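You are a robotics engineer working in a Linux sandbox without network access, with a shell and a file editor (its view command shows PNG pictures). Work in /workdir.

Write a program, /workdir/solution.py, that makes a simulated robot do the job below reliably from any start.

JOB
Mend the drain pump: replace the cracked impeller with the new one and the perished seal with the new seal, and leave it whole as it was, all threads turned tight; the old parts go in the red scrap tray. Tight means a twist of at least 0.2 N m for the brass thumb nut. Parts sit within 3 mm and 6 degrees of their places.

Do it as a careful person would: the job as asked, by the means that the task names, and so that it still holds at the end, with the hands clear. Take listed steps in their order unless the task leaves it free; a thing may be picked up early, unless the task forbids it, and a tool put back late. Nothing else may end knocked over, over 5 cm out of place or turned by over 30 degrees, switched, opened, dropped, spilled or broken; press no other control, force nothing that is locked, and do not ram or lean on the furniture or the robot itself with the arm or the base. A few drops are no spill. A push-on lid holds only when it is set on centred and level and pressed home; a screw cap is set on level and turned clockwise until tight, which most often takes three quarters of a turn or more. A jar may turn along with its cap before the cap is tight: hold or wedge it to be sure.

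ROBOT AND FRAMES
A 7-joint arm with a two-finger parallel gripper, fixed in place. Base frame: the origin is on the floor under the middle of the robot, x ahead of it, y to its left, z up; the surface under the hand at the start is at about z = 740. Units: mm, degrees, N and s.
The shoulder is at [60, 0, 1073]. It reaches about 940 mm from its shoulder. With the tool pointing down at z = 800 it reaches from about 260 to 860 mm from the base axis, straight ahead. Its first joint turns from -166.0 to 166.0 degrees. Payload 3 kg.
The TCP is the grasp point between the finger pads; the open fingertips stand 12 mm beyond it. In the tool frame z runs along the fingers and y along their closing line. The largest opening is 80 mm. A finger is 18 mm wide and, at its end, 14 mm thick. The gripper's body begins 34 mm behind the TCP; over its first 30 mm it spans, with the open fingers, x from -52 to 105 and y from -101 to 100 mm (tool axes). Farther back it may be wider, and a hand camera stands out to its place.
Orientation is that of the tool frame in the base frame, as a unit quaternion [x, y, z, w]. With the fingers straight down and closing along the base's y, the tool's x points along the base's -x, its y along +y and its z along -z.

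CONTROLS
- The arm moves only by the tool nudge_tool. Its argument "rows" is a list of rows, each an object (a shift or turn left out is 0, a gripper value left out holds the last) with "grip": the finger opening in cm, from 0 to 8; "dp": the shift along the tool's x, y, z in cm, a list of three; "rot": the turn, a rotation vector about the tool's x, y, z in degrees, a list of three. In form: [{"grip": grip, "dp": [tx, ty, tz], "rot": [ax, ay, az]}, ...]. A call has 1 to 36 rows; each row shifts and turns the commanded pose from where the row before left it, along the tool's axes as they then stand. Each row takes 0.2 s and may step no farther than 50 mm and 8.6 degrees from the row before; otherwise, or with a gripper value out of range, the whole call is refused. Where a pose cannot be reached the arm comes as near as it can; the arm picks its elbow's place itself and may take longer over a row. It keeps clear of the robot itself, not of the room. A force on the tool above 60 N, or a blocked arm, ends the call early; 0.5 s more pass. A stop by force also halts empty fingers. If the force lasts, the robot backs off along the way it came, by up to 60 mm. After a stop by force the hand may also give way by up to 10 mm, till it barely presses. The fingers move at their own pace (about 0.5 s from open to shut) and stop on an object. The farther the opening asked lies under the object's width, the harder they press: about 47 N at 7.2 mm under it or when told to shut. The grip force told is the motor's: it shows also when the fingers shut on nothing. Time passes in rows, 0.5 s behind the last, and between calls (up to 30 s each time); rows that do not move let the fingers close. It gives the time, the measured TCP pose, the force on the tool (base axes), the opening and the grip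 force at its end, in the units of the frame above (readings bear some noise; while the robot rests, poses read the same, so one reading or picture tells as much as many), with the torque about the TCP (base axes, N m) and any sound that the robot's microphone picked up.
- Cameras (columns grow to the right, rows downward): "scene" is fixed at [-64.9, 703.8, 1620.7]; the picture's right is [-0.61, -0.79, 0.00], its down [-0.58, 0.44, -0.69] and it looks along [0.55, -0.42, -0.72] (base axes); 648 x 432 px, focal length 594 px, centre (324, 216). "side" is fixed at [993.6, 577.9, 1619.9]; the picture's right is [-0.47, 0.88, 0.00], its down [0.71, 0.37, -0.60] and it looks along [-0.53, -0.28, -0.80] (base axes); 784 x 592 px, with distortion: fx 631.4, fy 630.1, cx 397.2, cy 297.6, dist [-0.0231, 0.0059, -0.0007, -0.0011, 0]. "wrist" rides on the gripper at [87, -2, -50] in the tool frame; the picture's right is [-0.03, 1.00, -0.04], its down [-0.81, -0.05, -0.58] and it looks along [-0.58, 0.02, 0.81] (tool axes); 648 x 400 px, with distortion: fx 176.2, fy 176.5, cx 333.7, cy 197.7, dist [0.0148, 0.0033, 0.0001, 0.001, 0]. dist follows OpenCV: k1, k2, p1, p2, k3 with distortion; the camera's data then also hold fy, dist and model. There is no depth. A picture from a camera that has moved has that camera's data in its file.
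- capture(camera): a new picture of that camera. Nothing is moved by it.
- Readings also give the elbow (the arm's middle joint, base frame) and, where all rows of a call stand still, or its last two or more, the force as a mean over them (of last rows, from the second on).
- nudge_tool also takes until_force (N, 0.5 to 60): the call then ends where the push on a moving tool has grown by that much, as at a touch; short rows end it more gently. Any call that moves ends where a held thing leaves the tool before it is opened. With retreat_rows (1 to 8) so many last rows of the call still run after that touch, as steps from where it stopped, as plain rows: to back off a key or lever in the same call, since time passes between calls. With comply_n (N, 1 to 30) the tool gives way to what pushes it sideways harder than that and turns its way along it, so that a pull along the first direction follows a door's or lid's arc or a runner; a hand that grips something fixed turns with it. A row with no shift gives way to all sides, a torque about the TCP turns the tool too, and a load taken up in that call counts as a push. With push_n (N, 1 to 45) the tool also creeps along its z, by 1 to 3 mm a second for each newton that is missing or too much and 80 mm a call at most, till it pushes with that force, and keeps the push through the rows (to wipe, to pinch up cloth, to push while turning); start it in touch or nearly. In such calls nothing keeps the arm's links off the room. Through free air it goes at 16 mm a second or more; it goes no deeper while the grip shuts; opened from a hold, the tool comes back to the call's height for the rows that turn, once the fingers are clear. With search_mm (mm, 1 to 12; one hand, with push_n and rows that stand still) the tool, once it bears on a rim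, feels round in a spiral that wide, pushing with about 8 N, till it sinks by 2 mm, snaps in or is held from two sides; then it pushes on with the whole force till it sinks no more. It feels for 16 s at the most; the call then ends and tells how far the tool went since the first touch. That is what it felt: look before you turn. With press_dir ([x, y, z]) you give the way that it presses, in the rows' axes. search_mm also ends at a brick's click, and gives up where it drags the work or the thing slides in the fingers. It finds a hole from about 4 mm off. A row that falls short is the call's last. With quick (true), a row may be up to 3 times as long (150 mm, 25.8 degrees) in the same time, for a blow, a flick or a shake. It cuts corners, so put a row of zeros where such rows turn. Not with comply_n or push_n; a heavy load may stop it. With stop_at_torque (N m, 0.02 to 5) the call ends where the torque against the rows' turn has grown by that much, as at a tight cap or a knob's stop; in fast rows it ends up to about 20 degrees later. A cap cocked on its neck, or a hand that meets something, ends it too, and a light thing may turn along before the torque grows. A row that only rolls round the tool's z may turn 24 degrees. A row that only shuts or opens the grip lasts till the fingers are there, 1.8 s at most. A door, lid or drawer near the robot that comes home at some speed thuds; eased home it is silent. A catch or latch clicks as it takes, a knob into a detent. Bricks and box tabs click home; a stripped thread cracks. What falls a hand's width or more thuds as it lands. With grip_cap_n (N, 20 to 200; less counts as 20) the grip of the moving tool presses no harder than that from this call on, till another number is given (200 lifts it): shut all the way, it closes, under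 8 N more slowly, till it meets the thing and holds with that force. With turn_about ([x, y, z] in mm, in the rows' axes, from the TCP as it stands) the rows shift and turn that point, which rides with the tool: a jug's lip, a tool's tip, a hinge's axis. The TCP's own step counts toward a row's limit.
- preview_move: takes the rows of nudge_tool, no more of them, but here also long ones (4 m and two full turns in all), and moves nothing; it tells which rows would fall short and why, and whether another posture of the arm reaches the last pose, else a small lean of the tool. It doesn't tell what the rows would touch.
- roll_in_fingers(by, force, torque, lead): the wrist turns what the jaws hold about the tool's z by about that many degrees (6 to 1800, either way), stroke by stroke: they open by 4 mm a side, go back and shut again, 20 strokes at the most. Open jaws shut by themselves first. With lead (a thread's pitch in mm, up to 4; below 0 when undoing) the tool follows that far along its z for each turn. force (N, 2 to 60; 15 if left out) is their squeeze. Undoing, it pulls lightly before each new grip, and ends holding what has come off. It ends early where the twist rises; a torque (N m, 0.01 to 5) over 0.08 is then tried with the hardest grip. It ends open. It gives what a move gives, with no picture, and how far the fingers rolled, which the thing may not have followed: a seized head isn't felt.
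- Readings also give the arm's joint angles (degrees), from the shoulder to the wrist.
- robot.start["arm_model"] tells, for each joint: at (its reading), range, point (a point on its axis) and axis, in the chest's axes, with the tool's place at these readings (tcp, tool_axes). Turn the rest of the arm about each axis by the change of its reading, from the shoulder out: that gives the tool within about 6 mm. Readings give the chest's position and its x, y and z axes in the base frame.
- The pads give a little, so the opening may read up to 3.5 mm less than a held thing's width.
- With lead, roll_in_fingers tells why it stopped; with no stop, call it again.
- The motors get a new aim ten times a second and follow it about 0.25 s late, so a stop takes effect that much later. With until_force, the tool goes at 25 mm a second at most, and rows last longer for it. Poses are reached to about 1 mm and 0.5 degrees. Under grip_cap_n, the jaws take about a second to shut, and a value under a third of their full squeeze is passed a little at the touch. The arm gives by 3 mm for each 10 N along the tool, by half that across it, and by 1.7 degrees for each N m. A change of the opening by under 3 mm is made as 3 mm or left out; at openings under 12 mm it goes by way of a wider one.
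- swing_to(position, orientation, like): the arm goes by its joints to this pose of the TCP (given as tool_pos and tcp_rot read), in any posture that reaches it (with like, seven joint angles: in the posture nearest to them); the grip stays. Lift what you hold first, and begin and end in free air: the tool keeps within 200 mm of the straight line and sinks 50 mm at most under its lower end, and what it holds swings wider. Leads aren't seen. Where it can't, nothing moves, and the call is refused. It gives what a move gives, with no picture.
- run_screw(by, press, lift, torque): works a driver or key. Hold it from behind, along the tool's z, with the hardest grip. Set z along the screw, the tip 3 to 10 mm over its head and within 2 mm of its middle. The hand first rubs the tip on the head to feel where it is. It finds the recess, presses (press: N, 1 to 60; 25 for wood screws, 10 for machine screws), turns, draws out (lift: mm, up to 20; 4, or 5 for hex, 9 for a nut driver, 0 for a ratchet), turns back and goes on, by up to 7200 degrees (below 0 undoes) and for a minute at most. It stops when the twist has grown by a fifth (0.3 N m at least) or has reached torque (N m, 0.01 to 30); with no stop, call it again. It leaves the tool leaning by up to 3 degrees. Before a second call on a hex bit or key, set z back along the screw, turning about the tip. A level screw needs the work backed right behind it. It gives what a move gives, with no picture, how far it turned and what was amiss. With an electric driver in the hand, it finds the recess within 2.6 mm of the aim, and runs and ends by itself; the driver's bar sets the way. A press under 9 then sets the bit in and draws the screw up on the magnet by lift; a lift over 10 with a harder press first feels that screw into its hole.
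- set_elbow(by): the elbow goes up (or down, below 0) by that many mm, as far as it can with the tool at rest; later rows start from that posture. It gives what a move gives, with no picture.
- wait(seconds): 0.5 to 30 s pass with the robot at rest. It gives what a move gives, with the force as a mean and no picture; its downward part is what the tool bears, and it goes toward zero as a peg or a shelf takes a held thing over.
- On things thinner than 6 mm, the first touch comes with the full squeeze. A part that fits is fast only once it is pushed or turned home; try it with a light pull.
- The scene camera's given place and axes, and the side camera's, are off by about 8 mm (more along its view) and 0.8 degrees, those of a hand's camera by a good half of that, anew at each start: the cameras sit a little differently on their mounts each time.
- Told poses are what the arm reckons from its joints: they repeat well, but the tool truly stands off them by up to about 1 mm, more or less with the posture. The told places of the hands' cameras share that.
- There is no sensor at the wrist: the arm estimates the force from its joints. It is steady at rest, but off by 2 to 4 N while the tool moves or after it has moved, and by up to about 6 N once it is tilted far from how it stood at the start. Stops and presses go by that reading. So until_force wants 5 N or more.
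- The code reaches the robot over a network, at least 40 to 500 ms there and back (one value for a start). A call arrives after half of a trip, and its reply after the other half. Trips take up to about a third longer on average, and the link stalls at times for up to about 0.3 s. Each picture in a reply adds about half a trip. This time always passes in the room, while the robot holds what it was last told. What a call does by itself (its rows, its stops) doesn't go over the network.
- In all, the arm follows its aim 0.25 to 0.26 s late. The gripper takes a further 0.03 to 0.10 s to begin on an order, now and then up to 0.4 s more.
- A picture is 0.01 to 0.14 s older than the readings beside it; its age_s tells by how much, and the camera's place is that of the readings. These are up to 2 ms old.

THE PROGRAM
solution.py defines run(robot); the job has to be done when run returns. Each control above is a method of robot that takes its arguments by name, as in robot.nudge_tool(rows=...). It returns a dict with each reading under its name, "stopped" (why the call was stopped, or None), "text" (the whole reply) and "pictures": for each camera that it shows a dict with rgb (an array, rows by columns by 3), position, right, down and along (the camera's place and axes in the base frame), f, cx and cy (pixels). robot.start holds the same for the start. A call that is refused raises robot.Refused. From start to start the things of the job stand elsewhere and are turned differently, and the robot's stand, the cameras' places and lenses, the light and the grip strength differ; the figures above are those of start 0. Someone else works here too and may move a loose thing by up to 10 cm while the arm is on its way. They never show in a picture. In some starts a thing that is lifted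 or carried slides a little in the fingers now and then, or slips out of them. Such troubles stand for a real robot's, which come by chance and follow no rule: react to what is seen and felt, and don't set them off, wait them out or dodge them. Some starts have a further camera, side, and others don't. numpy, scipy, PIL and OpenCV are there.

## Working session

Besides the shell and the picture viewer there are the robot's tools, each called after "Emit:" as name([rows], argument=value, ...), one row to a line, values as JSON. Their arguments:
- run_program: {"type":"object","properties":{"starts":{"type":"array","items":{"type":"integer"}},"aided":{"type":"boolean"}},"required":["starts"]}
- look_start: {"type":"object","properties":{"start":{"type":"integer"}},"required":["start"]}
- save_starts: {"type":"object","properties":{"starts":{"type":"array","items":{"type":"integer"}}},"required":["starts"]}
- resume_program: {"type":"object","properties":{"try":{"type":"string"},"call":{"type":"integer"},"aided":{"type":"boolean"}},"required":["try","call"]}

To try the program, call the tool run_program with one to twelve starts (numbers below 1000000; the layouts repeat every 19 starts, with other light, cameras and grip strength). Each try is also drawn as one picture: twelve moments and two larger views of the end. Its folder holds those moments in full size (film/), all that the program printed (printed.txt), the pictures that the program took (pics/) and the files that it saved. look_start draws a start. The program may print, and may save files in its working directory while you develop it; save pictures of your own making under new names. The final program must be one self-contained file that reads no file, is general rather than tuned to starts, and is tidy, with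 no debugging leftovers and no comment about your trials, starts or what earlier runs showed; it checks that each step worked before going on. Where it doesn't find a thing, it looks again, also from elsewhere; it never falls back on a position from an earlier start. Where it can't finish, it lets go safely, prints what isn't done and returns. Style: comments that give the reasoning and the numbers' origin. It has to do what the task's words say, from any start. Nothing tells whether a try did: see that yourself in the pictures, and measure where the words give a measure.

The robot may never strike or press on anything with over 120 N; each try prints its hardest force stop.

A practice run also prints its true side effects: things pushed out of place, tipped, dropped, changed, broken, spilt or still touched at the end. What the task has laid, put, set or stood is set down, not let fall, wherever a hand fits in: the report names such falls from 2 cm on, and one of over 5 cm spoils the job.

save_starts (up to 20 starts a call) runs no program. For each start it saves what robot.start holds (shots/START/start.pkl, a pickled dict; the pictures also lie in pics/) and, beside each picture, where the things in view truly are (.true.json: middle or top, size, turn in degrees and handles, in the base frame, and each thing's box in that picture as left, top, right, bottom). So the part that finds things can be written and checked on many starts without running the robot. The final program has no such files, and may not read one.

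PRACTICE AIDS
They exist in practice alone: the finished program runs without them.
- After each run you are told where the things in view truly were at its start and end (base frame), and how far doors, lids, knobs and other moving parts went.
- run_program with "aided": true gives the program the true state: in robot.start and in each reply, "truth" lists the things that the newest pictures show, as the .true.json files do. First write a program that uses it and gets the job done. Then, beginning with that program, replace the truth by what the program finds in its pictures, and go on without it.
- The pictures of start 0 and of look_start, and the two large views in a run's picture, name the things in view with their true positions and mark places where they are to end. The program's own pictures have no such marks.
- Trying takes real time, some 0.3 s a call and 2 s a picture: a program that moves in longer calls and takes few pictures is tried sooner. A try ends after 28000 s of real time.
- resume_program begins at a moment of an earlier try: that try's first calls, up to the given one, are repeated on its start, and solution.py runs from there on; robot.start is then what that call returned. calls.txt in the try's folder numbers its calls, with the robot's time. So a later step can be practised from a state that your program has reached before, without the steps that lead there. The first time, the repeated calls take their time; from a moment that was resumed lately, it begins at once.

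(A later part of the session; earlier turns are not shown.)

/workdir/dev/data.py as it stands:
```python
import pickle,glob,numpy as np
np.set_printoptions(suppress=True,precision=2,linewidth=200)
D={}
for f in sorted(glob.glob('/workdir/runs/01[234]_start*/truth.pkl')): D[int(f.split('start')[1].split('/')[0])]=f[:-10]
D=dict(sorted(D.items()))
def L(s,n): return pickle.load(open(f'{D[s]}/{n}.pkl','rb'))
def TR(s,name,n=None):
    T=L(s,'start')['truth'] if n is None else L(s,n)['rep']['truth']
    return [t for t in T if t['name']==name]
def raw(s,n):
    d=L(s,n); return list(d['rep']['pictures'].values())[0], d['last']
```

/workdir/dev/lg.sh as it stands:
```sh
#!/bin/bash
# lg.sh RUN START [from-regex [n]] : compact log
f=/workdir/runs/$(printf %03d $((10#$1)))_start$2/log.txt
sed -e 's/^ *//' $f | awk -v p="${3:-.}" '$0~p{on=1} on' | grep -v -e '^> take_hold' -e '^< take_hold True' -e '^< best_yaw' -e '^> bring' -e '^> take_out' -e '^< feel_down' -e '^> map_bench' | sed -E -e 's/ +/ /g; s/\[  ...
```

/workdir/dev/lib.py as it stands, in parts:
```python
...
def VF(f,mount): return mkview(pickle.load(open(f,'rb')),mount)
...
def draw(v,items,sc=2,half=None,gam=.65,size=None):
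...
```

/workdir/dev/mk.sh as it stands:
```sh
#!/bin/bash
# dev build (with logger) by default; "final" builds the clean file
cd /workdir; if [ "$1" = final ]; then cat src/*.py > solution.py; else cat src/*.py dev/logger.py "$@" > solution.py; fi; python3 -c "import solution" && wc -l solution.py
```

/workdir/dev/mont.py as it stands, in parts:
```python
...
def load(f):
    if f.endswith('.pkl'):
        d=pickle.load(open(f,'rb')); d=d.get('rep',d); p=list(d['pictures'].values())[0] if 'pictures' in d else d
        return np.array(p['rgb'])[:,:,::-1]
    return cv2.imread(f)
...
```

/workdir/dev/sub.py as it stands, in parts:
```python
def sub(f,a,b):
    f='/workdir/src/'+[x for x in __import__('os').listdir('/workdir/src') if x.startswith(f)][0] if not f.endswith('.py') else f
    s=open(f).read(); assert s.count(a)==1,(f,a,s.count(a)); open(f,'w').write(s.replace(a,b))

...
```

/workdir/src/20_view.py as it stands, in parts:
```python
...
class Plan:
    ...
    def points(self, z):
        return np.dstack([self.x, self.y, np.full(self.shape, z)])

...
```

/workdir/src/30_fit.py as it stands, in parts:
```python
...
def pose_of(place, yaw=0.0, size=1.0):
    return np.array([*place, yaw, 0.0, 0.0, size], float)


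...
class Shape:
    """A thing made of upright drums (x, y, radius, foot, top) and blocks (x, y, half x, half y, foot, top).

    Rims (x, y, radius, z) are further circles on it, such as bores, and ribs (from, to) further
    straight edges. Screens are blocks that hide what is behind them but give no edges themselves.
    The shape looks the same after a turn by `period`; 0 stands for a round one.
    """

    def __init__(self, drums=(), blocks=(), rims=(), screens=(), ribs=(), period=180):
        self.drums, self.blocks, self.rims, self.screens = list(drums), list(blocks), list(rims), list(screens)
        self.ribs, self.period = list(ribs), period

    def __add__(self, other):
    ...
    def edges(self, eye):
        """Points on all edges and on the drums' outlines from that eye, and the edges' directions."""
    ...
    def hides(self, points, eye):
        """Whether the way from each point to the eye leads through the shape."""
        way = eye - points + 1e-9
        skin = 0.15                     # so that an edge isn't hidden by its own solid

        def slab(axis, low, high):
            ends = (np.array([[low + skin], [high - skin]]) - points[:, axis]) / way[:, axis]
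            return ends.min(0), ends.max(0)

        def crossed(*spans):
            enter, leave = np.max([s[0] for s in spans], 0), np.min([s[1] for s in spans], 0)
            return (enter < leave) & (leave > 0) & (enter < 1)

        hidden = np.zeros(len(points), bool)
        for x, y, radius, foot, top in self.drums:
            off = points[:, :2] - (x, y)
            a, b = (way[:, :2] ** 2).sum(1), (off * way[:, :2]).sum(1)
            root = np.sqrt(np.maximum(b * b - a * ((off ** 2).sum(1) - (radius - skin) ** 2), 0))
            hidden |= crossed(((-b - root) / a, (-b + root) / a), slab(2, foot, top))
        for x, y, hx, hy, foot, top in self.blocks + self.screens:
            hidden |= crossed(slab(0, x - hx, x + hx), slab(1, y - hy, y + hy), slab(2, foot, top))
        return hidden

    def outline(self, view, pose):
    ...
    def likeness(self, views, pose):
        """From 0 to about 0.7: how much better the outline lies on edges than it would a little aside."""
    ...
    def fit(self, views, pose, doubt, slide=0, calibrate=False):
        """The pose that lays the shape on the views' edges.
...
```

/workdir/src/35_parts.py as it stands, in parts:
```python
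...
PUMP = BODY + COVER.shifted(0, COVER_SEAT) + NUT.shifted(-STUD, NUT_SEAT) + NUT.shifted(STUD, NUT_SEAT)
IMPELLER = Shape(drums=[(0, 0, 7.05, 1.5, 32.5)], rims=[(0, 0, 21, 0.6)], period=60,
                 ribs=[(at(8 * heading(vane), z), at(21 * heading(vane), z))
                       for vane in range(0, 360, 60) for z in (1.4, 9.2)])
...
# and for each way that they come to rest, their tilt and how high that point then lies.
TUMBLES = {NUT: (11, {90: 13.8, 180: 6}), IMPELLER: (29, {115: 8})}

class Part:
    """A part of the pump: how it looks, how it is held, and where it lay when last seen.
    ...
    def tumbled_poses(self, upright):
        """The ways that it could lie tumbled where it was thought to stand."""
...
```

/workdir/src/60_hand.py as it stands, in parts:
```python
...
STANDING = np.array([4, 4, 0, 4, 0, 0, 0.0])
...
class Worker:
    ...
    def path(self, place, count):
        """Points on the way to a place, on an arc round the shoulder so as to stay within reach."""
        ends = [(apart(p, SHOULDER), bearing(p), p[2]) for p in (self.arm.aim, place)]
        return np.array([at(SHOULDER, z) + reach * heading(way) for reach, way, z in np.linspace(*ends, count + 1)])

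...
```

```bash
cd /workdir && T=1 W=150 dev/lg.sh 35 12 '#24 t' 400 | grep -v -e '^#[0-9]* t' -e settle -e feel_down | head -120; cat runs/035_start12/printed.txt | head -30 | cut -c1-250
```

```text
#25 v002 T:b-nut[567.0,-247.0,744.0,761.0]y46t0
> seek thumb nut
#28 v003 T:b-nut[567.0,-247.0,744.0,761.0]y46t0
> spot thumb nut [580.95 -259.06 743.89 0.] 1v
L 1v [576.29 -249.28 743.89 -0.] 0.20
L 1v [576.29 -249.28 743.89 -0.] 0.20
L 1v [566.17 -234.42 757.83 0.02 89.15 -5.15 1.01] 0.22
L 1v [570.53 -247.88 757.83 29.99 69.29 53.06 1.01] 0.12
L 1v [555.87 -241.56 757.83 59.97 36.53 92.6 1.01] 0.26
L 1v [568.61 -247.54 757.83 89.93 -4.81 83.87 1.01] 0.10
L 1v [556.03 -252.39 757.83 120.03 -50.18 78.42 1.01] 0.20
L 1v [561.17 -263.4 757.83 150. -87.74 35.13 1.01] 0.19
L 1v [568.21 -258.44 757.83 180.42 -91.84 -13.37 1.01] 0.15
L 1v [573.44 -255.93 757.83 209.9 -73.88 -56.78 1.01] 0.20
L 1v [582.88 -253.22 757.83 240.19 -31.26 -75.86 1.01] 0.37
L 1v [585.02 -249.91 757.83 270.12 -16.51 -82.96 1.01] 0.32
L 1v [576.02 -239.46 757.83 299.96 52.16 -77.1 1.01] 0.24
L 1v [577.62 -248.11 757.83 330. 79.63 -41.11 1.01] 0.17
L 1v [572.24 -248.04 761.06 0.96 185.12 -2.16 1.01] 0.22
< spot [582.88 -253.22 757.83 240.19 -31.26 -75.86 1.01]
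#31 v004 T:b-nut[567.0,-247.0,744.0,761.0]y46t0
> spot thumb nut [582.88 -253.22 757.83 240.19 -31.26 -75.86 1.01] 2v
L 2v [567.69 -246.53 743.89 240.19] 0.47
L 2v [567.69 -246.53 743.89 240.19] 0.47
< spot [567.69 -246.53 743.89 240.19]
> pick_up thumb nut
in_hand ([0.09 -0. 19.91],262.52)
> stand_up
> free_place thumb nut
< free_place [580.95 -259.06 743.89]
#54 v005 T:b-nut[604.0,-273.0,744.0,761.0]y56t0
> fetch thumb nut
> seek thumb nut
#57 v006 T:b-nut[604.0,-273.0,744.0,761.0]y56t0
> spot thumb nut [580.95 -259.06 743.89 0.] 1v
L 1v [590.82 -263.7 743.89 -0.] 0.09
L 1v [590.82 -263.7 743.89 -0.] 0.09
L 1v [596.25 -256.88 757.83 -0.11 78.53 -7.95 1.01] 0.21
L 1v [589.91 -259.23 757.83 29.86 73.78 34.2 1.01] 0.10
L 1v [586.06 -264.15 757.83 60. 36.15 74.91 1.01] 0.17
L 1v [585. -268.15 757.83 91.91 12.31 84.21 1.01] 0.16
L 1v [586.03 -274.46 757.83 120.06 -36.14 78.17 1.01] 0.14
L 1v [588.26 -279.34 757.83 150.04 -67.64 46.61 1.01] 0.16
L 1v [592.32 -274.68 757.83 179.98 -87.07 7.31 1.01] 0.12
L 1v [602.21 -273.11 757.83 209.92 -79.8 -52.18 1.01] 0.17
L 1v [607.88 -275.4 757.83 240.38 -45.76 -82.22 1.01] 0.22
L 1v [607.86 -271.6 757.83 269.95 -9.66 -91.68 1.01] 0.19
L 1v [603.96 -264.08 757.83 300.08 39.44 -72.52 1.01] 0.19
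L 1v [596.71 -263.63 757.83 329.99 78.52 -50.32 1.01] 0.18
L 1v [586.81 -267.97 761.06 -0.04 181.93 0.14 1.01] 0.13
> look_from_above [621.02 -178.47 743.89]
#60 v007
> look_from_above [540.87 -339.64 743.89]
#62 v008
> find_part thumb nut 2v . 747.89 ()
L 2v [604.67 -272.48 743.23 0.02] 0.29
L 2v [585.48 -67.87 748.67 -0.] 0.23
L 2v [578.59 -263.83 748.28 -0.] 0.07
L 2v [584.26 -291.84 748.83 -0.] 0.05
L 2v [632.13 -271.98 747.54 -0.] 0.08
L 2v [624.51 -291.67 747.05 0.] 0.07
L 2v [627.66 -254.89 747.05 -0.] 0.06
< find_part [604.67 -272.48 743.23 0.02]
#65 v009 T:b-nut[604.0,-273.0,744.0,761.0]y56t0
> spot thumb nut [604.67 -272.48 743.23 0.02] 1v
L 1v [604.58 -273.08 743.89 0.02] 0.45
L 1v [604.58 -273.08 743.89 0.02] 0.45
< spot [604.58 -273.08 743.89 0.02]
> pick_up thumb nut
in_hand ([0.34 -0. 19.21],16.56)
#71 v010 T:b-nut[604.0,-273.0,769.0,787.0]y56t0
H thumb-n[0,0,0]t0
> park
> free_place thumb nut
< free_place [605.95 -264.06 743.89]
> set_down [605.95 -264.06 743.89] -15.81
> fetch new impeller
> seek new impeller
#79 v011 T:n-impeller[549.0,-170.0,744.0,779.0]y-83t0
> spot new impeller [548.88 -169.06 744.35 36.41] 1v
L 1v [550.34 -169.37 743.89 36.48] 0.30
L 1v [550.34 -169.37 743.89 36.48] 0.30
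< spot [550.34 -169.37 743.89 36.48]
> pick_up new impeller
in_hand ([-0.04 -0. 32.71],40.59)
> stand_up
> free_place new impeller
< free_place [430.95 -239.06 743.89]
#101 v012 T:n-impeller[442.0,-242.0,731.0,784.0]y-118t118
> seek new impeller
#104 v013 T:n-impeller[442.0,-242.0,731.0,784.0]y-118t118
> spot new impeller [430.95 -239.06 743.89 0.] 1v
L 1v [440.22 -240.76 743.89 -0.1] 0.09
L 1v [440.22 -240.76 743.89 -0.1] 0.09
L 1v [430.58 -223.66 764.35 -2.71 117.07 3.81 1.01] 0.09
L 1v [428.88 -230.95 764.35 27.96 96.31 61.72 1.01] 0.10
L 1v [429.7 -235.03 764.35 60.16 57.43 104.38 1.01] 0.11
L 1v [427.64 -238.56 764.35 89.95 6.38 115.54 1.01] 0.11
L 1v [425.73 -243.02 764.35 115. -58.3 102.58 1.01] 0.07
L 1v [413.09 -250.25 764.35 150.02 -98.24 54.26 1.01] 0.07
L 1v [421.96 -259.26 764.35 179.97 -120.14 4.65 1.01] 0.10
L 1v [439.24 -247.96 764.35 210.31 -102.87 -52.53 1.01] 0.08
L 1v [442.54 -244.79 764.35 239.94 -54.24 -96.92 1.01] 0.11
L 1v [441.23 -246.6 764.35 278.37 -10.16 -116.06 1.01] 0.10
L 1v [442.77 -243.67 764.35 300.11 54.21 -98.34 1.01] 0.09
L 1v [423.61 -225.01 764.35 329.39 99.74 -57.85 1.01] 0.05
> look_from_above [479.7 -163.4 743.89]
#107 v014
> look_from_above [382.19 -314.71 743.89]
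#109 v015
> find_part new impeller 2v . 747.89 ()
L 2v [437.9 -238. 750.06 2.64] 0.18
L 2v [396.77 -56.65 746.47 15.33] 0.10
L 2v [259.75 -131.12 750.51 18.23] 0.15
L 2v [585.72 -110.99 745.88 13.52] 0.10
L 2v [584.33 -48.32 748.96 44.04] 0.14
L 2v [253.53 -144.89 746.41 26.91] 0.13
< find_part [437.9 -238. 750.06 2.64]
#112 v016 T:n-impeller[442.0,-242.0,731.0,784.0]y-118t118
> spot new impeller [437.9 -238. 750.06 2.64] 1v
side 585.3 -261.6 800.6 F 1 -1 1 w 42.3 g 0  brassthu[602,361,744,761]t0 brassthu[567,-247,744,761]t0
inv 578.3 -257.4 800.8 F 0 2 2 w 41.8 g 0  brassthu[602,361,744,761]t0 brassthu[604,-273,744,761]t0
got 604.5 -272.7 788.4 F 2 1 0 w 27.7 g 64  brassthu[602,361,744,761]t0 brassthu[604,-273,769,787]t0
side 435.2 -241.6 800.7 F 1 0 0 w 26.9 g 0  newimpel[442,-242,731,784]t118
.py", line 1081, in seek
    raise Failed(f"the {part.name} can't be found or reached")
<run_path>.Failed: the new impeller can't be found or reached
```

```bash
cd /workdir && cat dev/lib.py && cat dev/t11.py | head -40; python3 - <<'E'
import pickle
d=pickle.load(open('runs/035_start12/v013.pkl','rb'))
print([t for t in d['rep']['truth'] if 'new imp' in t['name']])
E
```

```text
import sys,glob,time; sys.path.insert(0,'/workdir/dev')
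from data import *
from mont import load,mont
for _f in sorted(glob.glob('/workdir/src/*.py')): exec(compile(open(_f).read(),_f,'exec'))
def mkview(d,mount):
    pic=list(d['rep']['pictures'].values())[0]; l=d['last']
    v=View(pic,np.array(l['tool_pos'],float),Rotation.from_quat(l['tcp_rot']).as_matrix(),l['width'],mount); v.rgb=pic['rgb']; v.truth=d['rep'].get('truth'); return v
def V(s,n,mount): return mkview(L(s,n),mount)
def VF(f,mount): return mkview(pickle.load(open(f,'rb')),mount)
def tpose(s):
    t=TR(s,'drain pump')[0]; return pose_of([*t['centre'][:2],t['foot_top_z'][0]],t['yaw'],t['size'][0]/180)
def draw(v,items,sc=2,half=None,gam=.65,size=None):
    px=[sh.outline(v,p)[1] for sh,p in items]; A=np.vstack(px)
    if not len(A): A=np.array([[324,200.]])
    c=(A.min(0)+A.max(0))/2; h=int(half or max(A.max(0)-A.min(0))*.56+8)
    if size: sc=size/2/h
    M=np.array([[sc,0,-sc*(c[0]-h)],[0,sc,-sc*(c[1]-h)]])
    im=cv2.warpAffine((255*(v.rgb[:,:,::-1]/255.)**gam).astype(np.uint8),M,(int(round(2*h*sc)),)*2,flags=cv2.INTER_CUBIC)
    for P,col in zip(px,[(0,255,0),(255,0,255),(0,255,255),(255,255,0)]*3):
        for p in P: cv2.circle(im,tuple(np.round((M@[*p,1])*8).astype(int)),8,col,-1,cv2.LINE_AA,3)
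    return im
"""nut / cover likeness in recorded views: close (spot) and from above"""
import sys; sys.path.insert(0,'/workdir/dev')
from lib import *
import re
for d in sorted(glob.glob('runs/028_*')+glob.glob('runs/029_*')):
    if not glob.glob(d+'/state_open_pump.pkl'): continue
    st=pickle.load(open(d+'/state_open_pump.pkl','rb')); log=open(d+'/log.txt').read(); o=[]
    for n in re.findall(r'spot thumb nut\s+#\d+ (v\d\d\d)',log):
        v=VF(f'{d}/{n}.pkl',st['mount']); p=min(st['poses'][:2],key=lambda p:apart(p,v.tcp)); p=NUT.fit([v],p,STANDING,slide=8)
        o.append(f'{NUT.likeness([v],p):.2f}/{Shape.likeness(NUT,[v],p):.2f}')
    n=re.search(r'check_tray.*? (v\d\d\d)',log,re.S)[1]; v=VF(f'{d}/{n}.pkl',st['mount'])
    for sh,P in ((NUT,st['poses'][:2]),(COVER,st['poses'][2:3])):
        c=[sh.fit([v],p,FOUND,slide=2) for p in sh.search([v],Plan([st['pump']],300,2),st['table']+4,st['pump'][SIZE],8)]
        s=[(min(apart(p,q) for q in P)<15,sh.likeness([v],p)) for p in c]
        o.append(f"| T{[round(float(b),2) for a,b in s if a]} F{max([b for a,b in s if not a],default=0):.2f}")
    print(d[5:],*o)
d='runs/029_start0'; st=pickle.load(open(d+'/state_take_stock.pkl','rb')); vs=[VF(f'{d}/v01{i}.pkl',st['mount']) for i in (3,4)]
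for z,m in ((4,240),(100,70)):
    print([(*np.round(local(p[:3],st['pump'])).astype(int).tolist(),round(float(NUT.likeness(vs,p)),2)) for p in [NUT.fit(vs,p,FOUND,slide=2) for p in NUT.search(vs,Plan([st['pump']],m,2),st['table']+z,st['pump'][SIZE],5)]])
[{'name': 'new impeller', 'centre': [442.0, -242.0, 758.0], 'size': [43.0, 40.0, 35.0], 'yaw': -118.0, 'tilt': 118, 'foot_top_z': [731.0, 784.0]}]
```

```bash
cd /workdir && cat > dev/t12.py <<'E'
import sys; sys.path.insert(0,'/workdir/dev')
from lib import *
d='runs/035_start12'
m=pickle.load(open(d+'/v013.pkl','rb'))['mount']
ims=[]
for n in (11,12,13,14,16,17):
    try: v=VF(f'{d}/v{n:03d}.pkl',m)
    except Exception as e: print(e); continue
    p=pose_of((442,-242,744),0,1.01) if n>11 else pose_of((550.3,-169.4,744),36,1.01)
    ims.append(draw(v,[(IMPELLER,p)],half=45,size=360))
cv2.imwrite('tmp/a.png',np.vstack([np.hstack(ims[:3]),np.hstack(ims[3:6])]))
E
python3 dev/t12.py
```

```text
(no output)
```

View /workdir/tmp/a.png

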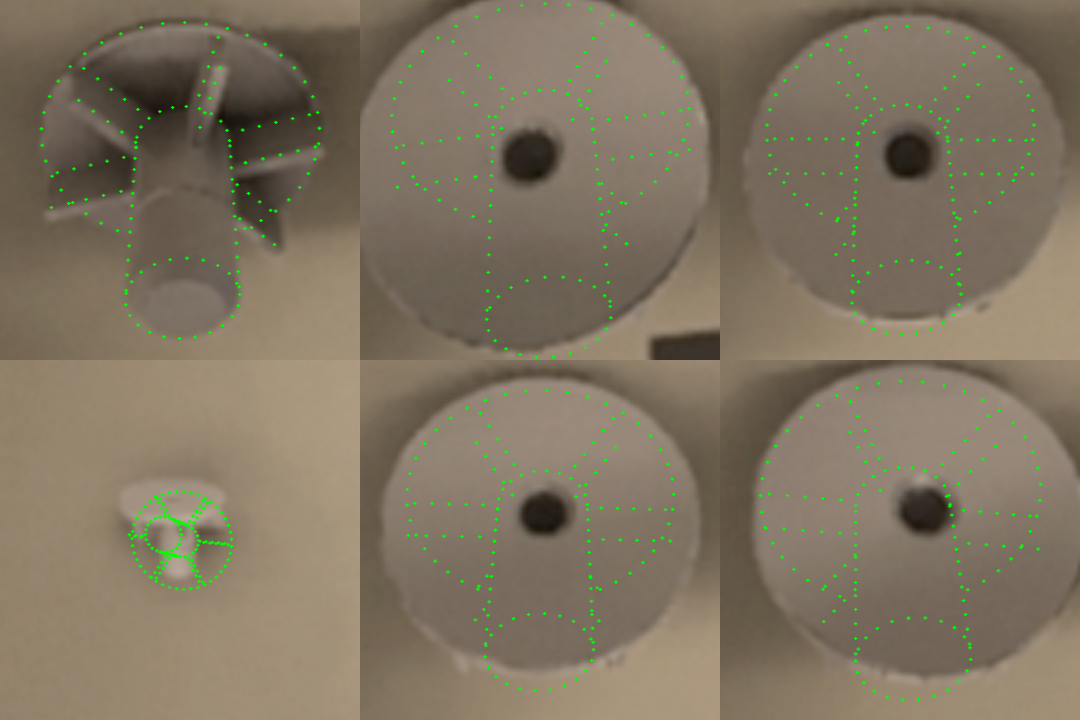

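```bash
cd /workdir && for f in runs/02[0-9]_*/log.txt runs/032_*/log.txt; do if grep -q -e 'slipped' $f; then echo == $f; grep -n -B9 -m1 'slipped' $f | sed -E 's/ +/ /g; s/ q .*(STOP)/ \1/; s/ q -?[0-9.]+ -?[0-9.]+//; s/ T:[^ ]*//g; s/F \[.*Tz [^ ]*//' | grep -e '#' -e slipped -e in_hand| cut -c1-130; fi; done
```

```text
== runs/021_start1/log.txt
446- #214 t390.0 n5 {'until_force': 6.0} [483.2, 473.9, 821.4] [ -0.1 -0.2 131.6]  w 63.0 g 0.2 
449- #215 t390.9 n2 [483.3, 473.9, 821.4] [ -0.1 -0.2 131.6]  w 52.5 g 16.7 
451- in_hand ([ 0.38 0. 13.08],0.00)
452- #216 t392.4 n9 [484.0, 474.1, 842.4] [ -0.1 -0.2 131.6]  w 49.3 g 0.1 STOP in row 6: LEFT
453- #217 v023
455: ! lift_off Lost('the perished seal slipped from the fingers')
== runs/021_start13/log.txt
378- #180 t357.1 n5 {'until_force': 6.0} [512.7, 474.2, 833.3] [ 0.1 -0.1 32.9]  w 66.0 g 0.1 
381- #181 t358.4 n2 [512.5, 474.4, 833.4] [ 0.1 -0.1 32.9]  w 56.0 g 10.4 
383- in_hand ([-0.08 -0. 13.66],-0.11)
384- #182 t359.6 n9 [513.0, 474.8, 848.7] [ 0. -0.3 33. ]  w 53.2 g 0.2 STOP in row 4: LEFT
385- #183 v021
387: ! lift_off Lost('the perished seal slipped from the fingers')
== runs/021_start8/log.txt
376- #175 t402.6 n2 [540.3, 523.4, 827.4] [ 0.1 -0.1 95.6]  w 57.6 g 15.8 
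378- in_hand ([ 0.24 0. 13.04],0.01)
379- #176 t404.3 n9 [539.6, 522.9, 844.5] [ 0.1 -0.1 95.6]  w 54.6 g 0.0 STOP in row 5: LEFT
380- #177 v021
382- #178 t406.9 n5 [540.2, 523.6, 863.6] [ 0.1 -0.1 95.6]  w 54.6 g 0.0 
383- #179 v022
385: ! lift_off Lost('the perished seal slipped from the fingers')
== runs/023_start1/log.txt
509- #242 t420.1 n2 [483.8, 471.9, 918.7] [ -0. 0.1 131. ]  w 49.9 g 0.1 
510- #243 t422.1 n6 [357.7, 629.8, 919.3] [ 0.3 -0.1 113.5]  w 49.9 g 0.0 
511- #244 t423.4 n4 [357.1, 629.5, 795.5] [ 0.2 -0.1 113.7]  w 49.9 g 0.1 
512- #245 v029
514: ! set_down Lost('the perished seal slipped from the fingers')
== runs/023_start8/log.txt
528- #260 t534.8 n6 [539.2, 522.7, 1083.2] [-0.4 -0.1 95.8]  w 53.9 g 0.1 
529- #261 t537.4 n8 [501.5, 753.3, 1082.6] [ -2.7 -28.1 64.9]  w 53.9 g 0.1 
530- #262 t539.9 n8 [500.2, 752.7, 795.4] [ -2.3 -27.5 64.9]  w 53.9 g 0.0 
531- #263 v031
533: ! set_down Lost('the perished seal slipped from the fingers')
== runs/028_start1/log.txt
571- #286 t500.4 n2 [679.8, 275.9, 760.1] [ 0. 0.2 -57.5]  w 29.4 g 68.5 
573- in_hand ([-0.23 -0. 26.95],89.81)
574- #287 t502.0 n5 [679.5, 276.2, 785.2] [ -0.1 0.2 -57.5]  w 29.4 g 67.5 
578- #288 t503.4 n4 [679.0, 276.1, 918.1] [ -0.1 0.2 -57.5]  w 0.0 g 51.7 STOP in row 4: LEFT heard=thud
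579: ! line_up Lost('the cover slipped from the fingers')
== runs/029_start0/log.txt
141- #58 t133.6 n17 [461.0, 347.8, 855.6] [ 0.1 0.1 -54.2]  w 34.0 g 0.0 
143- #59 t134.8 n2 [460.7, 347.6, 855.5] [ 0.1 0.1 -54.1]  w 27.1 g 46.6 
145- in_hand ([ 0.29 -0. 18.89],162.50)
146- #60 t138.2 n14 [460.4, 347.8, 856.3] [ 0.1 -0.1 -125.8]  w 27.1 g 46.6 
147- #61 t139.1 n2 [460.7, 348.0, 859.0] [ 0.2 0. -125.9]  w 27.1 g 46.9 
148- #62 t140.3 n4 {'until_force': 9} [460.9, 347.3, 873.1] [ 0.2 0. -125.9]  w 0.0 g 36.6 STOP in row 4: LEFT
149: ! undo_nut Lost('the thumb nut slipped from the fingers')
== runs/029_start4/log.txt
472- #228 t423.7 n4 [547.1, -157.1, 917.4] [ -0.2 0.1 -13. ]  w 52.3 g 0.1 
473- #229 t426.9 n13 [655.6, 183.3, 916.9] [ 0.2 0.3 84. ]  w 52.3 g 0.0 
474- #230 t428.0 n2 [654.8, 183.4, 852.0] [ 0. 0. 84.]  w 52.3 g 0.1 
475- #231 v022
477: ! line_up Lost('the new seal slipped from the fingers')
== runs/032_start11/log.txt
298- #132 t304.2 n2 [369.5, 499.4, 852.1] [-0.1 0.3 30.5]  w 30.7 g 65.1 
300- in_hand ([ 0.38 -0. 29.33],89.97)
301- #133 t306.7 n9 {'until_force': 14} [369.2, 499.3, 885.4] [-0.1 0.3 30.5]  w 31.4 g 64.9 
306- #134 t307.9 n1 [368.7, 499.3, 911.7] [-0.1 0.3 30.5]  w 0.0 g 49.7 STOP in row 1: LEFT
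307: ! set_down Lost('the cover slipped from the fingers')
== runs/032_start15/log.txt
645- in_hand ([-0.27 -0. 19.55],227.36)
646- #313 t536.7 n5 [349.0, 316.0, 789.4] [-0.1 0.1 42.7]  w 28.3 g 47.6 
651- #314 t538.1 n4 [347.9, 315.1, 920.5] [-0.1 0.1 42.7]  w 28.3 g 47.8 
652- #315 t540.6 n25 [388.8, 369.1, 920.1] [ 0.2 0.1 119.7]  w 0.0 g 36.7 STOP in row 10: LEFT heard=thud
653: ! line_up Lost('the thumb nut slipped from the fingers')
== runs/032_start16/log.txt
148- #61 t145.6 n14 [347.1, 427.2, 848.3] [ 0.1 0.1 -110.9]  w 25.9 g 40.3 
149- #62 t146.7 n2 [347.4, 427.1, 851.4] [ 0.1 0.1 -111. ]  w 25.9 g 40.2 
150- #63 t148.2 n4 {'until_force': 9} [347.0, 427.3, 866.0] [ 0.1 0.1 -111. ]  w 25.9 g 39.6 
155- #64 t149.4 n2 [346.6, 427.1, 910.8] [ -0. 0.2 -111. ]  w 25.9 g 39.9 
156- #65 t152.9 n13 [570.5, 474.1, 910.0] [ 0.3 -0. 147.8]  w 0.0 g 27.5 STOP in row 13: LEFT heard=thud
157: ! set_down Lost('the thumb nut slipped from the fingers')
```

```bash
cd /workdir && cat dev/sub.py && python3 - <<'E'
import sys; sys.path.insert(0,'dev')
from sub import *
sub('30','''Screens are blocks that hide what is behind them but give no edges themselves.''','''Screens are drums or blocks that hide what is behind them but give no edges.''')
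sub('30','''        hidden = np.zeros(len(points), bool)
        for x, y, radius, foot, top in self.drums:
            off = points[:, :2] - (x, y)
            a, b = (way[:, :2] ** 2).sum(1), (off * way[:, :2]).sum(1)
            root = np.sqrt(np.maximum(b * b - a * ((off ** 2).sum(1) - (radius - skin) ** 2), 0))
            hidden |= crossed(((-b - root) / a, (-b + root) / a), slab(2, foot, top))
        for x, y, hx, hy, foot, top in self.blocks + self.screens:
            hidden |= crossed(slab(0, x - hx, x + hx), slab(1, y - hy, y + hy), slab(2, foot, top))
        return hidden
''','''        def through_drum(x, y, radius, foot, top):
            off = points[:, :2] - (x, y)
            a, b = (way[:, :2] ** 2).sum(1), (off * way[:, :2]).sum(1)
            root = np.sqrt(np.maximum(b * b - a * ((off ** 2).sum(1) - (radius - skin) ** 2), 0))
            return crossed(((-b - root) / a, (-b + root) / a), slab(2, foot, top))

        def through_block(x, y, hx, hy, foot, top):
            return crossed(slab(0, x - hx, x + hx), slab(1, y - hy, y + hy), slab(2, foot, top))

        hidden = np.zeros(len(points), bool)
        for solid in self.drums + self.blocks + self.screens:
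            hidden |= through_drum(*solid) if len(solid) == 5 else through_block(*solid)
        return hidden
''')
sub('35','''rims=[(0, 0, 21, 0.6)], period=60,
''','''rims=[(0, 0, 21, 0.6), (0, 0, 3.1, 0.5)],
                 screens=[(0, 0, 20.5, 0.5, 1.0)], period=60,
''')
E
cat > dev/t12.py <<'E'
import sys; sys.path.insert(0,'/workdir/dev')
from lib import *
d='runs/035_start12'
m=pickle.load(open(d+'/v013.pkl','rb'))['mount']
ims=[]
part=Part('i',IMPELLER,1.01,21,35,13,14.5,0)
for n in (11,12,13,16,17):
    v=VF(f'{d}/v{n:03d}.pkl',m)
    p=pose_of((431,-239,744),0,1.01) if n>11 else pose_of((550.3,-169.4,744),36,1.01)
    fits=[IMPELLER.fit([v],p,STANDING,slide=10)]+[IMPELLER.fit([v], q, (6, 6, 0, 8, 12, 12, 0), slide=14) for q in part.tumbled_poses(p)]
    s=[IMPELLER.likeness([v],f) for f in fits]; print(n,np.round(s,2),np.round(fits[np.argmax(s)]))
    ims.append(draw(v,[(IMPELLER,fits[np.argmax(s)])],half=55,size=300))
cv2.imwrite('tmp/a.png',np.hstack(ims))
E
python3 dev/t12.py
```

```text
def sub(f,a,b):
    f='/workdir/src/'+[x for x in __import__('os').listdir('/workdir/src') if x.startswith(f)][0] if not f.endswith('.py') else f
    s=open(f).read(); assert s.count(a)==1,(f,a,s.count(a)); open(f,'w').write(s.replace(a,b))

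def cut(f,a,b,new):
    f='/workdir/src/'+[x for x in __import__('os').listdir('/workdir/src') if x.startswith(f)][0]
    s=open(f).read(); i=s.index(a); j=s.index(b,i) if b else len(s); open(f,'w').write(s[:i]+new+s[j:])
11 [0.3  0.15 0.19 0.13 0.14 0.17 0.15 0.11 0.12 0.11 0.14 0.1  0.2 ] [ 550. -169.  744.   36.    0.    0.    1.]
12 [0.09 0.3  0.36 0.62 0.33 0.15 0.09 0.08 0.08 0.1  0.11 0.11 0.09] [ 430. -235.  764.   60.   61.  105.    1.]
13 [0.09 0.26 0.38 0.58 0.4  0.24 0.11 0.05 0.11 0.11 0.06 0.14 0.09] [ 430. -235.  764.   60.   58.  105.    1.]
16 [0.09 0.28 0.36 0.59 0.38 0.28 0.13 0.12 0.12 0.12 0.11 0.08 0.09] [ 430. -235.  764.   60.   58.  104.    1.]
17 [0.11 0.13 0.3  0.59 0.41 0.32 0.09 0.12 0.08 0.12 0.06 0.09 0.1 ] [ 430. -235.  764.   59.   55.  107.    1.]
```

```bash
cd /workdir && sed -i 's/IMPELLER: (29, {115: 8})/IMPELLER: (29, {118: 8.5})/' src/35_parts.py && dev/mk.sh
```

```text
1745 solution.py
```

Emit:
run_program(starts=[19,20,21,22,23,24,25,26], aided=true)

```text
start 19: the program ran to its end; ended at 861 s after 379 calls; force stops 0; side effects: none; picture: runs/036_start19/film.png
truly, at the start (base frame, mm): drain pump middle [444.0, 399.0, 794.0], turned -72.0 degrees; new impeller middle [480.0, 152.0, 757.0], turned -2.0 degrees; new seal middle [544.0, 35.0, 756.0], turned -79.0 degrees; pump cover middle [444.0, 399.0, 845.0], turned -72.0 degrees; brass thumb nut middle [427.0, 450.0, 840.0], turned -72.0 degrees; brass thumb nut middle [461.0, 348.0, 840.0], turned -72.0 degrees; pump scrap top [548.0, 588.0, 744.0], turned -133.0 degrees
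truly, at the end (base frame, mm): drain pump middle [444.0, 399.0, 794.0], turned -72.0 degrees; new impeller middle [444.0, 399.0, 826.0], turned -12.0 degrees; new seal middle [444.0, 399.0, 822.0], turned 18.0 degrees; pump cover middle [445.0, 400.0, 845.0], turned -72.0 degrees; brass thumb nut middle [427.0, 450.0, 840.0], turned 33.0 degrees; brass thumb nut middle [461.0, 348.0, 840.0], turned 53.0 degrees; cracked impeller middle [575.0, 538.0, 761.0], turned 99.0 degrees; perished seal middle [544.0, 600.0, 747.0], turned -134.0 degrees; pump scrap top [549.0, 589.0, 744.0], turned -133.0 degrees; red scrap tray middle [549.0, 589.0, 752.0], turned -133.0 degrees; peaches jar middle [337.0, 182.0, 803.0], turned 137.0 degrees
truly, parts that move: brown carton back bottom flap turns from 90 (shut) to 0 (open) degrees: 0 at the start, 0 to 0 on the way, 0 at the end
The pump is put together with its new parts.

start 20: the program ran to its end; ended at 878 s after 392 calls; force stops 0; side effects: none; picture: runs/036_start20/film.png
truly, at the start (base frame, mm): drain pump middle [485.0, 474.0, 785.0], turned -49.0 degrees; new impeller middle [644.0, 141.0, 750.0], turned 175.0 degrees; new seal middle [543.0, 122.0, 749.0], turned -75.0 degrees; pump cover middle [485.0, 474.0, 833.0], turned -49.0 degrees; brass thumb nut middle [452.0, 512.0, 828.0], turned -49.0 degrees; brass thumb nut middle [519.0, 435.0, 828.0], turned -49.0 degrees; perished seal middle [485.0, 474.0, 811.0], turned -49.0 degrees; pump scrap top [352.0, 611.0, 738.0], turned -66.0 degrees; rice box middle [381.0, 292.0, 829.0], turned 67.0 degrees; spares board middle [491.0, 109.0, 740.0], turned -75.0 degrees; hand cream tube middle [769.0, 145.0, 826.0],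 turned 116.0 degrees
truly, at the end (base frame, mm): drain pump middle [485.0, 474.0, 785.0], turned -50.0 degrees; new impeller middle [484.0, 474.0, 815.0], turned -110.0 degrees; new seal middle [485.0, 474.0, 811.0], turned -140.0 degrees; pump cover middle [485.0, 475.0, 833.0], turned -50.0 degrees; brass thumb nut middle [452.0, 513.0, 828.0], turned -8.0 degrees; brass thumb nut middle [518.0, 435.0, 828.0], turned 27.0 degrees; cracked impeller middle [315.0, 571.0, 754.0], turned 24.0 degrees; perished seal middle [358.0, 629.0, 741.0], turned -66.0 degrees; pump scrap top [352.0, 613.0, 738.0], turned -66.0 degrees; rice box middle [381.0, 292.0, 829.0], turned 67.0 degrees; red scrap tray middle [352.0, 613.0, 747.0], turned -66.0 degrees
The pump is put together with its new parts.

start 21: the program ran to its end; ended at 992 s after 442 calls; force stops 0; side effects: none; picture: runs/036_start21/film.png
truly, at the start (base frame, mm): drain pump middle [468.0, 390.0, 788.0], turned -142.0 degrees; new impeller middle [524.0, 240.0, 751.0], turned 33.0 degrees; new seal middle [668.0, 120.0, 748.0], turned -68.0 degrees; pump cover middle [468.0, 390.0, 840.0], turned -142.0 degrees; brass thumb nut middle [511.0, 424.0, 834.0], turned -142.0 degrees; brass thumb nut middle [425.0, 357.0, 834.0], turned -142.0 degrees; perished seal middle [468.0, 390.0, 816.0], turned -142.0 degrees; pump scrap top [332.0, 613.0, 737.0], turned -89.0 degrees; spares board middle [619.0, 101.0, 739.0], turned -68.0 degrees
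truly, at the end (base frame, mm): drain pump middle [470.0, 392.0, 788.0], turned -143.0 degrees; new impeller middle [470.0, 392.0, 820.0], turned 34.0 degrees; new seal middle [470.0, 392.0, 816.0], turned 134.0 degrees; pump cover middle [469.0, 393.0, 840.0], turned -143.0 degrees; brass thumb nut middle [514.0, 425.0, 834.0], turned -157.0 degrees; brass thumb nut middle [426.0, 360.0, 834.0], turned 128.0 degrees; cracked impeller middle [293.0, 600.0, 755.0], turned -126.0 degrees; perished seal middle [345.0, 615.0, 741.0], turned -93.0 degrees; pump scrap top [332.0, 613.0, 737.0], turned -89.0 degrees; red scrap tray middle [332.0, 613.0, 746.0], turned -89.0 degrees
Trying again, as the thumb nut isn't on its stud.
The pump is put together with its new parts.

start 22: the program ran to its end; ended at 715 s after 336 calls; force stops 0; side effects: none; picture: runs/036_start22/film.png
truly, at the start (base frame, mm): drain pump middle [643.0, 250.0, 795.0], turned -131.0 degrees; new impeller middle [531.0, 41.0, 764.0], turned -63.0 degrees; new seal middle [579.0, -26.0, 756.0], turned -110.0 degrees; pump cover middle [643.0, 250.0, 846.0], turned -131.0 degrees; brass thumb nut middle [679.0, 291.0, 841.0], turned -131.0 degrees; brass thumb nut middle [607.0, 209.0, 841.0], turned -131.0 degrees; perished seal middle [643.0, 250.0, 823.0], turned -131.0 degrees; pump scrap top [508.0, 541.0, 744.0], turned -89.0 degrees; spares board middle [529.0, -9.0, 746.0], turned -110.0 degrees
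truly, at the end (base frame, mm): drain pump middle [642.0, 249.0, 795.0], turned -131.0 degrees; new impeller middle [642.0, 249.0, 827.0], turned -74.0 degrees; new seal middle [643.0, 249.0, 823.0], turned -42.0 degrees; pump cover middle [642.0, 249.0, 846.0], turned -131.0 degrees; brass thumb nut middle [678.0, 290.0, 841.0], turned -9.0 degrees; brass thumb nut middle [606.0, 208.0, 841.0], turned 3.0 degrees; cracked impeller middle [459.0, 524.0, 762.0], turned -112.0 degrees; perished seal middle [522.0, 551.0, 748.0], turned -91.0 degrees; pump scrap top [509.0, 543.0, 744.0], turned -89.0 degrees; pickles jar middle [360.0, 318.0, 803.0], turned 93.0 degrees
The pump is put together with its new parts.

start 23: the program ran to its end; ended at 838 s after 377 calls; force stops 0; side effects: none; picture: runs/036_start23/film.png
truly, at the start (base frame, mm): drain pump middle [655.0, 185.0, 785.0], turned -96.0 degrees; new impeller middle [392.0, 58.0, 749.0], turned 120.0 degrees; new seal middle [547.0, -155.0, 748.0], turned -103.0 degrees; pump cover middle [655.0, 185.0, 835.0], turned -96.0 degrees; brass thumb nut middle [661.0, 237.0, 829.0], turned -96.0 degrees; brass thumb nut middle [650.0, 132.0, 829.0], turned -96.0 degrees; perished seal middle [655.0, 185.0, 812.0], turned -96.0 degrees; pump scrap top [648.0, 392.0, 736.0], turned -99.0 degrees
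truly, at the end (base frame, mm): drain pump middle [655.0, 185.0, 785.0], turned -96.0 degrees; new impeller middle [655.0, 185.0, 816.0], turned 157.0 degrees; new seal middle [655.0, 185.0, 812.0], turned 180.0 degrees; pump cover middle [655.0, 186.0, 835.0], turned -96.0 degrees; brass thumb nut middle [660.0, 238.0, 829.0], turned 85.0 degrees; brass thumb nut middle [649.0, 133.0, 829.0], turned 128.0 degrees; cracked impeller middle [602.0, 380.0, 753.0], turned -88.0 degrees; perished seal middle [663.0, 402.0, 739.0], turned -100.0 degrees; pump scrap top [649.0, 392.0, 736.0], turned -99.0 degrees; red scrap tray middle [649.0, 392.0, 745.0], turned -99.0 degrees
The pump is put together with its new parts.

start 24: the program ran to its end; ended at 736 s after 367 calls; force stops 0; side effects: none; picture: runs/036_start24/film.png
truly, at the start (base frame, mm): drain pump middle [607.0, 464.0, 796.0], turned -127.0 degrees; new impeller middle [750.0, 61.0, 760.0], turned -50.0 degrees; new seal middle [532.0, 95.0, 758.0], turned -94.0 degrees; pump cover middle [607.0, 464.0, 848.0], turned -127.0 degrees; brass thumb nut middle [639.0, 507.0, 842.0], turned -127.0 degrees; brass thumb nut middle [574.0, 420.0, 842.0], turned -127.0 degrees; perished seal middle [607.0, 464.0, 824.0], turned -127.0 degrees; pump scrap top [533.0, 675.0, 747.0], turned -79.0 degrees
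truly, at the end (base frame, mm): drain pump middle [607.0, 463.0, 796.0], turned -126.0 degrees; new impeller middle [607.0, 463.0, 828.0], turned -63.0 degrees; new seal middle [608.0, 464.0, 824.0], turned -37.0 degrees; pump cover middle [608.0, 464.0, 848.0], turned -125.0 degrees; brass thumb nut middle [639.0, 507.0, 842.0], turned 45.0 degrees; brass thumb nut middle [576.0, 419.0, 842.0], turned 43.0 degrees; cracked impeller middle [490.0, 646.0, 764.0], turned -116.0 degrees; perished seal middle [543.0, 687.0, 750.0], turned -80.0 degrees; pump scrap top [533.0, 675.0, 747.0], turned -79.0 degrees; red scrap tray middle [533.0, 675.0, 756.0], turned -79.0 degrees
truly, parts that move: brown carton back bottom flap turns from 90 (shut) to 0 (open) degrees: 0 at the start, 0 to 0 on the way, 0 at the end
Trying again, as the thumb nut slipped from the fingers.
The pump is put together with its new parts.

start 25: the program ran to its end; ended at 696 s after 338 calls; force stops 0; side effects: none; picture: runs/036_start25/film.png
truly, at the start (base frame, mm): drain pump middle [546.0, 568.0, 798.0], turned -96.0 degrees; new impeller middle [425.0, 384.0, 764.0], turned -82.0 degrees; new seal middle [645.0, 207.0, 763.0], turned -75.0 degrees; pump cover middle [546.0, 568.0, 846.0], turned -96.0 degrees; brass thumb nut middle [552.0, 619.0, 841.0], turned -96.0 degrees; brass thumb nut middle [541.0, 518.0, 841.0], turned -96.0 degrees; perished seal middle [546.0, 568.0, 825.0], turned -96.0 degrees; pump scrap top [477.0, 733.0, 752.0], turned -61.0 degrees; lubricant can middle [335.0, 521.0, 842.0], turned 64.0 degrees; peas tin middle [391.0, 269.0, 802.0], turned 173.0 degrees; spares board middle [598.0, 195.0, 753.0], turned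 -75.0 degrees; red scrap tray middle [477.0, 733.0, 761.0], turned -61.0 degrees
truly, at the end (base frame, mm): drain pump middle [545.0, 568.0, 798.0], turned -96.0 degrees; new impeller middle [545.0, 568.0, 828.0], turned -156.0 degrees; new seal middle [545.0, 568.0, 825.0], turned -7.0 degrees; pump cover middle [545.0, 569.0, 846.0], turned -96.0 degrees; brass thumb nut middle [551.0, 619.0, 841.0], turned -48.0 degrees; brass thumb nut middle [540.0, 518.0, 841.0], turned -49.0 degrees; cracked impeller middle [449.0, 697.0, 768.0], turned -95.0 degrees; perished seal middle [482.0, 744.0, 755.0], turned -67.0 degrees; pump scrap top [476.0, 734.0, 752.0], turned -61.0 degrees; lubricant can middle [335.0, 521.0, 842.0], turned 64.0 degrees; red scrap tray middle [476.0, 734.0, 761.0], turned -61.0 degrees
The pump is put together with its new parts.

start 26: the program ran to its end; ended at 822 s after 392 calls; force stops 0; side effects: none; picture: runs/036_start26/film.png
truly, at the start (base frame, mm): drain pump middle [810.0, 213.0, 799.0], turned -83.0 degrees; new impeller middle [499.0, 155.0, 763.0], turned 22.0 degrees; new seal middle [667.0, -99.0, 761.0], turned -112.0 degrees; pump cover middle [810.0, 213.0, 849.0], turned -83.0 degrees; brass thumb nut middle [804.0, 265.0, 844.0], turned -83.0 degrees; brass thumb nut middle [817.0, 160.0, 844.0], turned -83.0 degrees; perished seal middle [810.0, 213.0, 826.0], turned -83.0 degrees; pump scrap top [760.0, 490.0, 750.0], turned -102.0 degrees; spares board middle [621.0, -81.0, 752.0], turned -112.0 degrees
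truly, at the end (base frame, mm): drain pump middle [808.0, 213.0, 799.0], turned -83.0 degrees; new impeller middle [807.0, 213.0, 830.0], turned 35.0 degrees; new seal middle [808.0, 213.0, 826.0], turned 6.0 degrees; pump cover middle [808.0, 213.0, 849.0], turned -83.0 degrees; brass thumb nut middle [801.0, 266.0, 844.0], turned 133.0 degrees; brass thumb nut middle [814.0, 161.0, 844.0], turned 161.0 degrees; cracked impeller middle [714.0, 479.0, 767.0], turned -72.0 degrees; perished seal middle [774.0, 500.0, 754.0], turned -97.0 degrees; pump scrap top [769.0, 493.0, 750.0], turned -102.0 degrees; peaches jar middle [574.0, 327.0, 809.0], turned 155.0 degrees; red scrap tray middle [769.0, 493.0, 759.0], turned -102.0 degrees; rice box middle [941.0, -67.0, 841.0], turned -47.0 degrees
Trying again, as the new impeller wouldn't go on.
The pump is put together with its new parts.
```

```bash
cd /workdir && cp -r src bak/src_036; python3 dev/sm.py 36
```

```text
19: p0.9 |U r9 p1.0 |U r9 p0.9 |off-c p0.3 |off-c w15 |scrap p0.5 |off-p |scrap L0.02 L0.02 L0.02 L0.03 L0.03 L0.02 L0.04 L0.04 L0.03 L0.02 L0.02 L0.02 L0.04 L0.03 f |fit_im S w8 p-0.2 L0.23 |fit_se L0.21 p0.0 |fit_co |D r9 T r1 T p0.1 |D r9 T r1 T p-0.2
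20: p0.8 |U r15 p0.6 |U r8 p0.9 |off-c p0.5 |off-c w9 |scrap p0.7 |off-p |scrap |fit_im S w6 p0.0 |fit_se L0.19 p-0.1 |fit_co |D r15 T r1 T p0.0 |D r8 T r1 T p0.2
21: p0.7 |U r9 p0.7 |U r9 p0.6 |off-c p0.2 |off-c w8 |scrap p0.7 |off-p |scrap |fit_im w3 p-0.1 |fit_se L0.14 L0.21 p-0.2 |fit_co |D r9 T r1 T p0.0 |D r10 nohold !thumb nut isn't on its stud") p-0.2 |U r9 |D S r10 T r1 T p-0.2
22: p0.6 |U r8 p0.6 |U r8 p0.5 |off-c p0.2 |off-c w10 |scrap p0.5 |off-p |scrap |fit_im S w5 p0.4 |fit_se L0.16 L0.22 p-0.2 |fit_co |D r1 T r8 T r1 T p0.0 |D r8 T r1 T p0.1
23: p0.8 |U r8 p0.7 |U r8 p0.9 |off-c p0.5 |off-c w16 |scrap p0.9 |off-p |scrap L0.05 L0.05 L0.06 L0.07 L0.08 L0.06 L0.04 L0.06 L0.08 L0.09 L0.07 L0.06 L0.06 L0.07 f |fit_im S S w9 p-0.3 |fit_se L0.19 L0.23 p-0.2 |fit_co |D r8 T r1 T p0.1 |D r3 T r6 T r1 T p0.1
24: p0.6 |U r8 left !thumb nut slipped from the fi p5.8 |U r1 p0.7 |U r8 p0.5 |off-c p0.5 |off-c w18 |scrap p0.4 |off-p |scrap |fit_im L0.20 S w6 p-0.4 |fit_se L0.19 L0.21 p0.2 |fit_co |D r8 T r1 T p0.3 |D r7 T r1 T r1 T p0.1
25: p0.7 |U r8 p0.6 |U r8 p0.7 |off-c p0.3 |off-c w14 |scrap p0.5 |off-p |scrap |fit_im w4 p-0.1 |fit_se p-0.1 |fit_co S L0.18 L0.20 L0.20 L0.20 L0.17 L0.18 L0.20 L0.22 |D r7 T r1 T p0.0 L0.19 L0.22 L0.21 L0.18 L0.23 L0.20 L0.21 L0.20 L0.21 |D r7 T r1 T p0.2
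26: p0.6 |U r8 p0.6 |U r8 p0.1 |off-c p0.2 |off-c w14 |scrap p0.3 |off-p |scrap |fit_im S SLID new-imp[2,0,3]t0 L0.21 S !new impeller wouldn't go on") |fit_im S w11 p-0.2 |fit_se p-0.2 |fit_co SLID cover[0,2,3]t0 |D r8 T r1 T p-0.4 |D SLID thumb-n[0,2,3]t0 r8 T r1 T p-0.4
```

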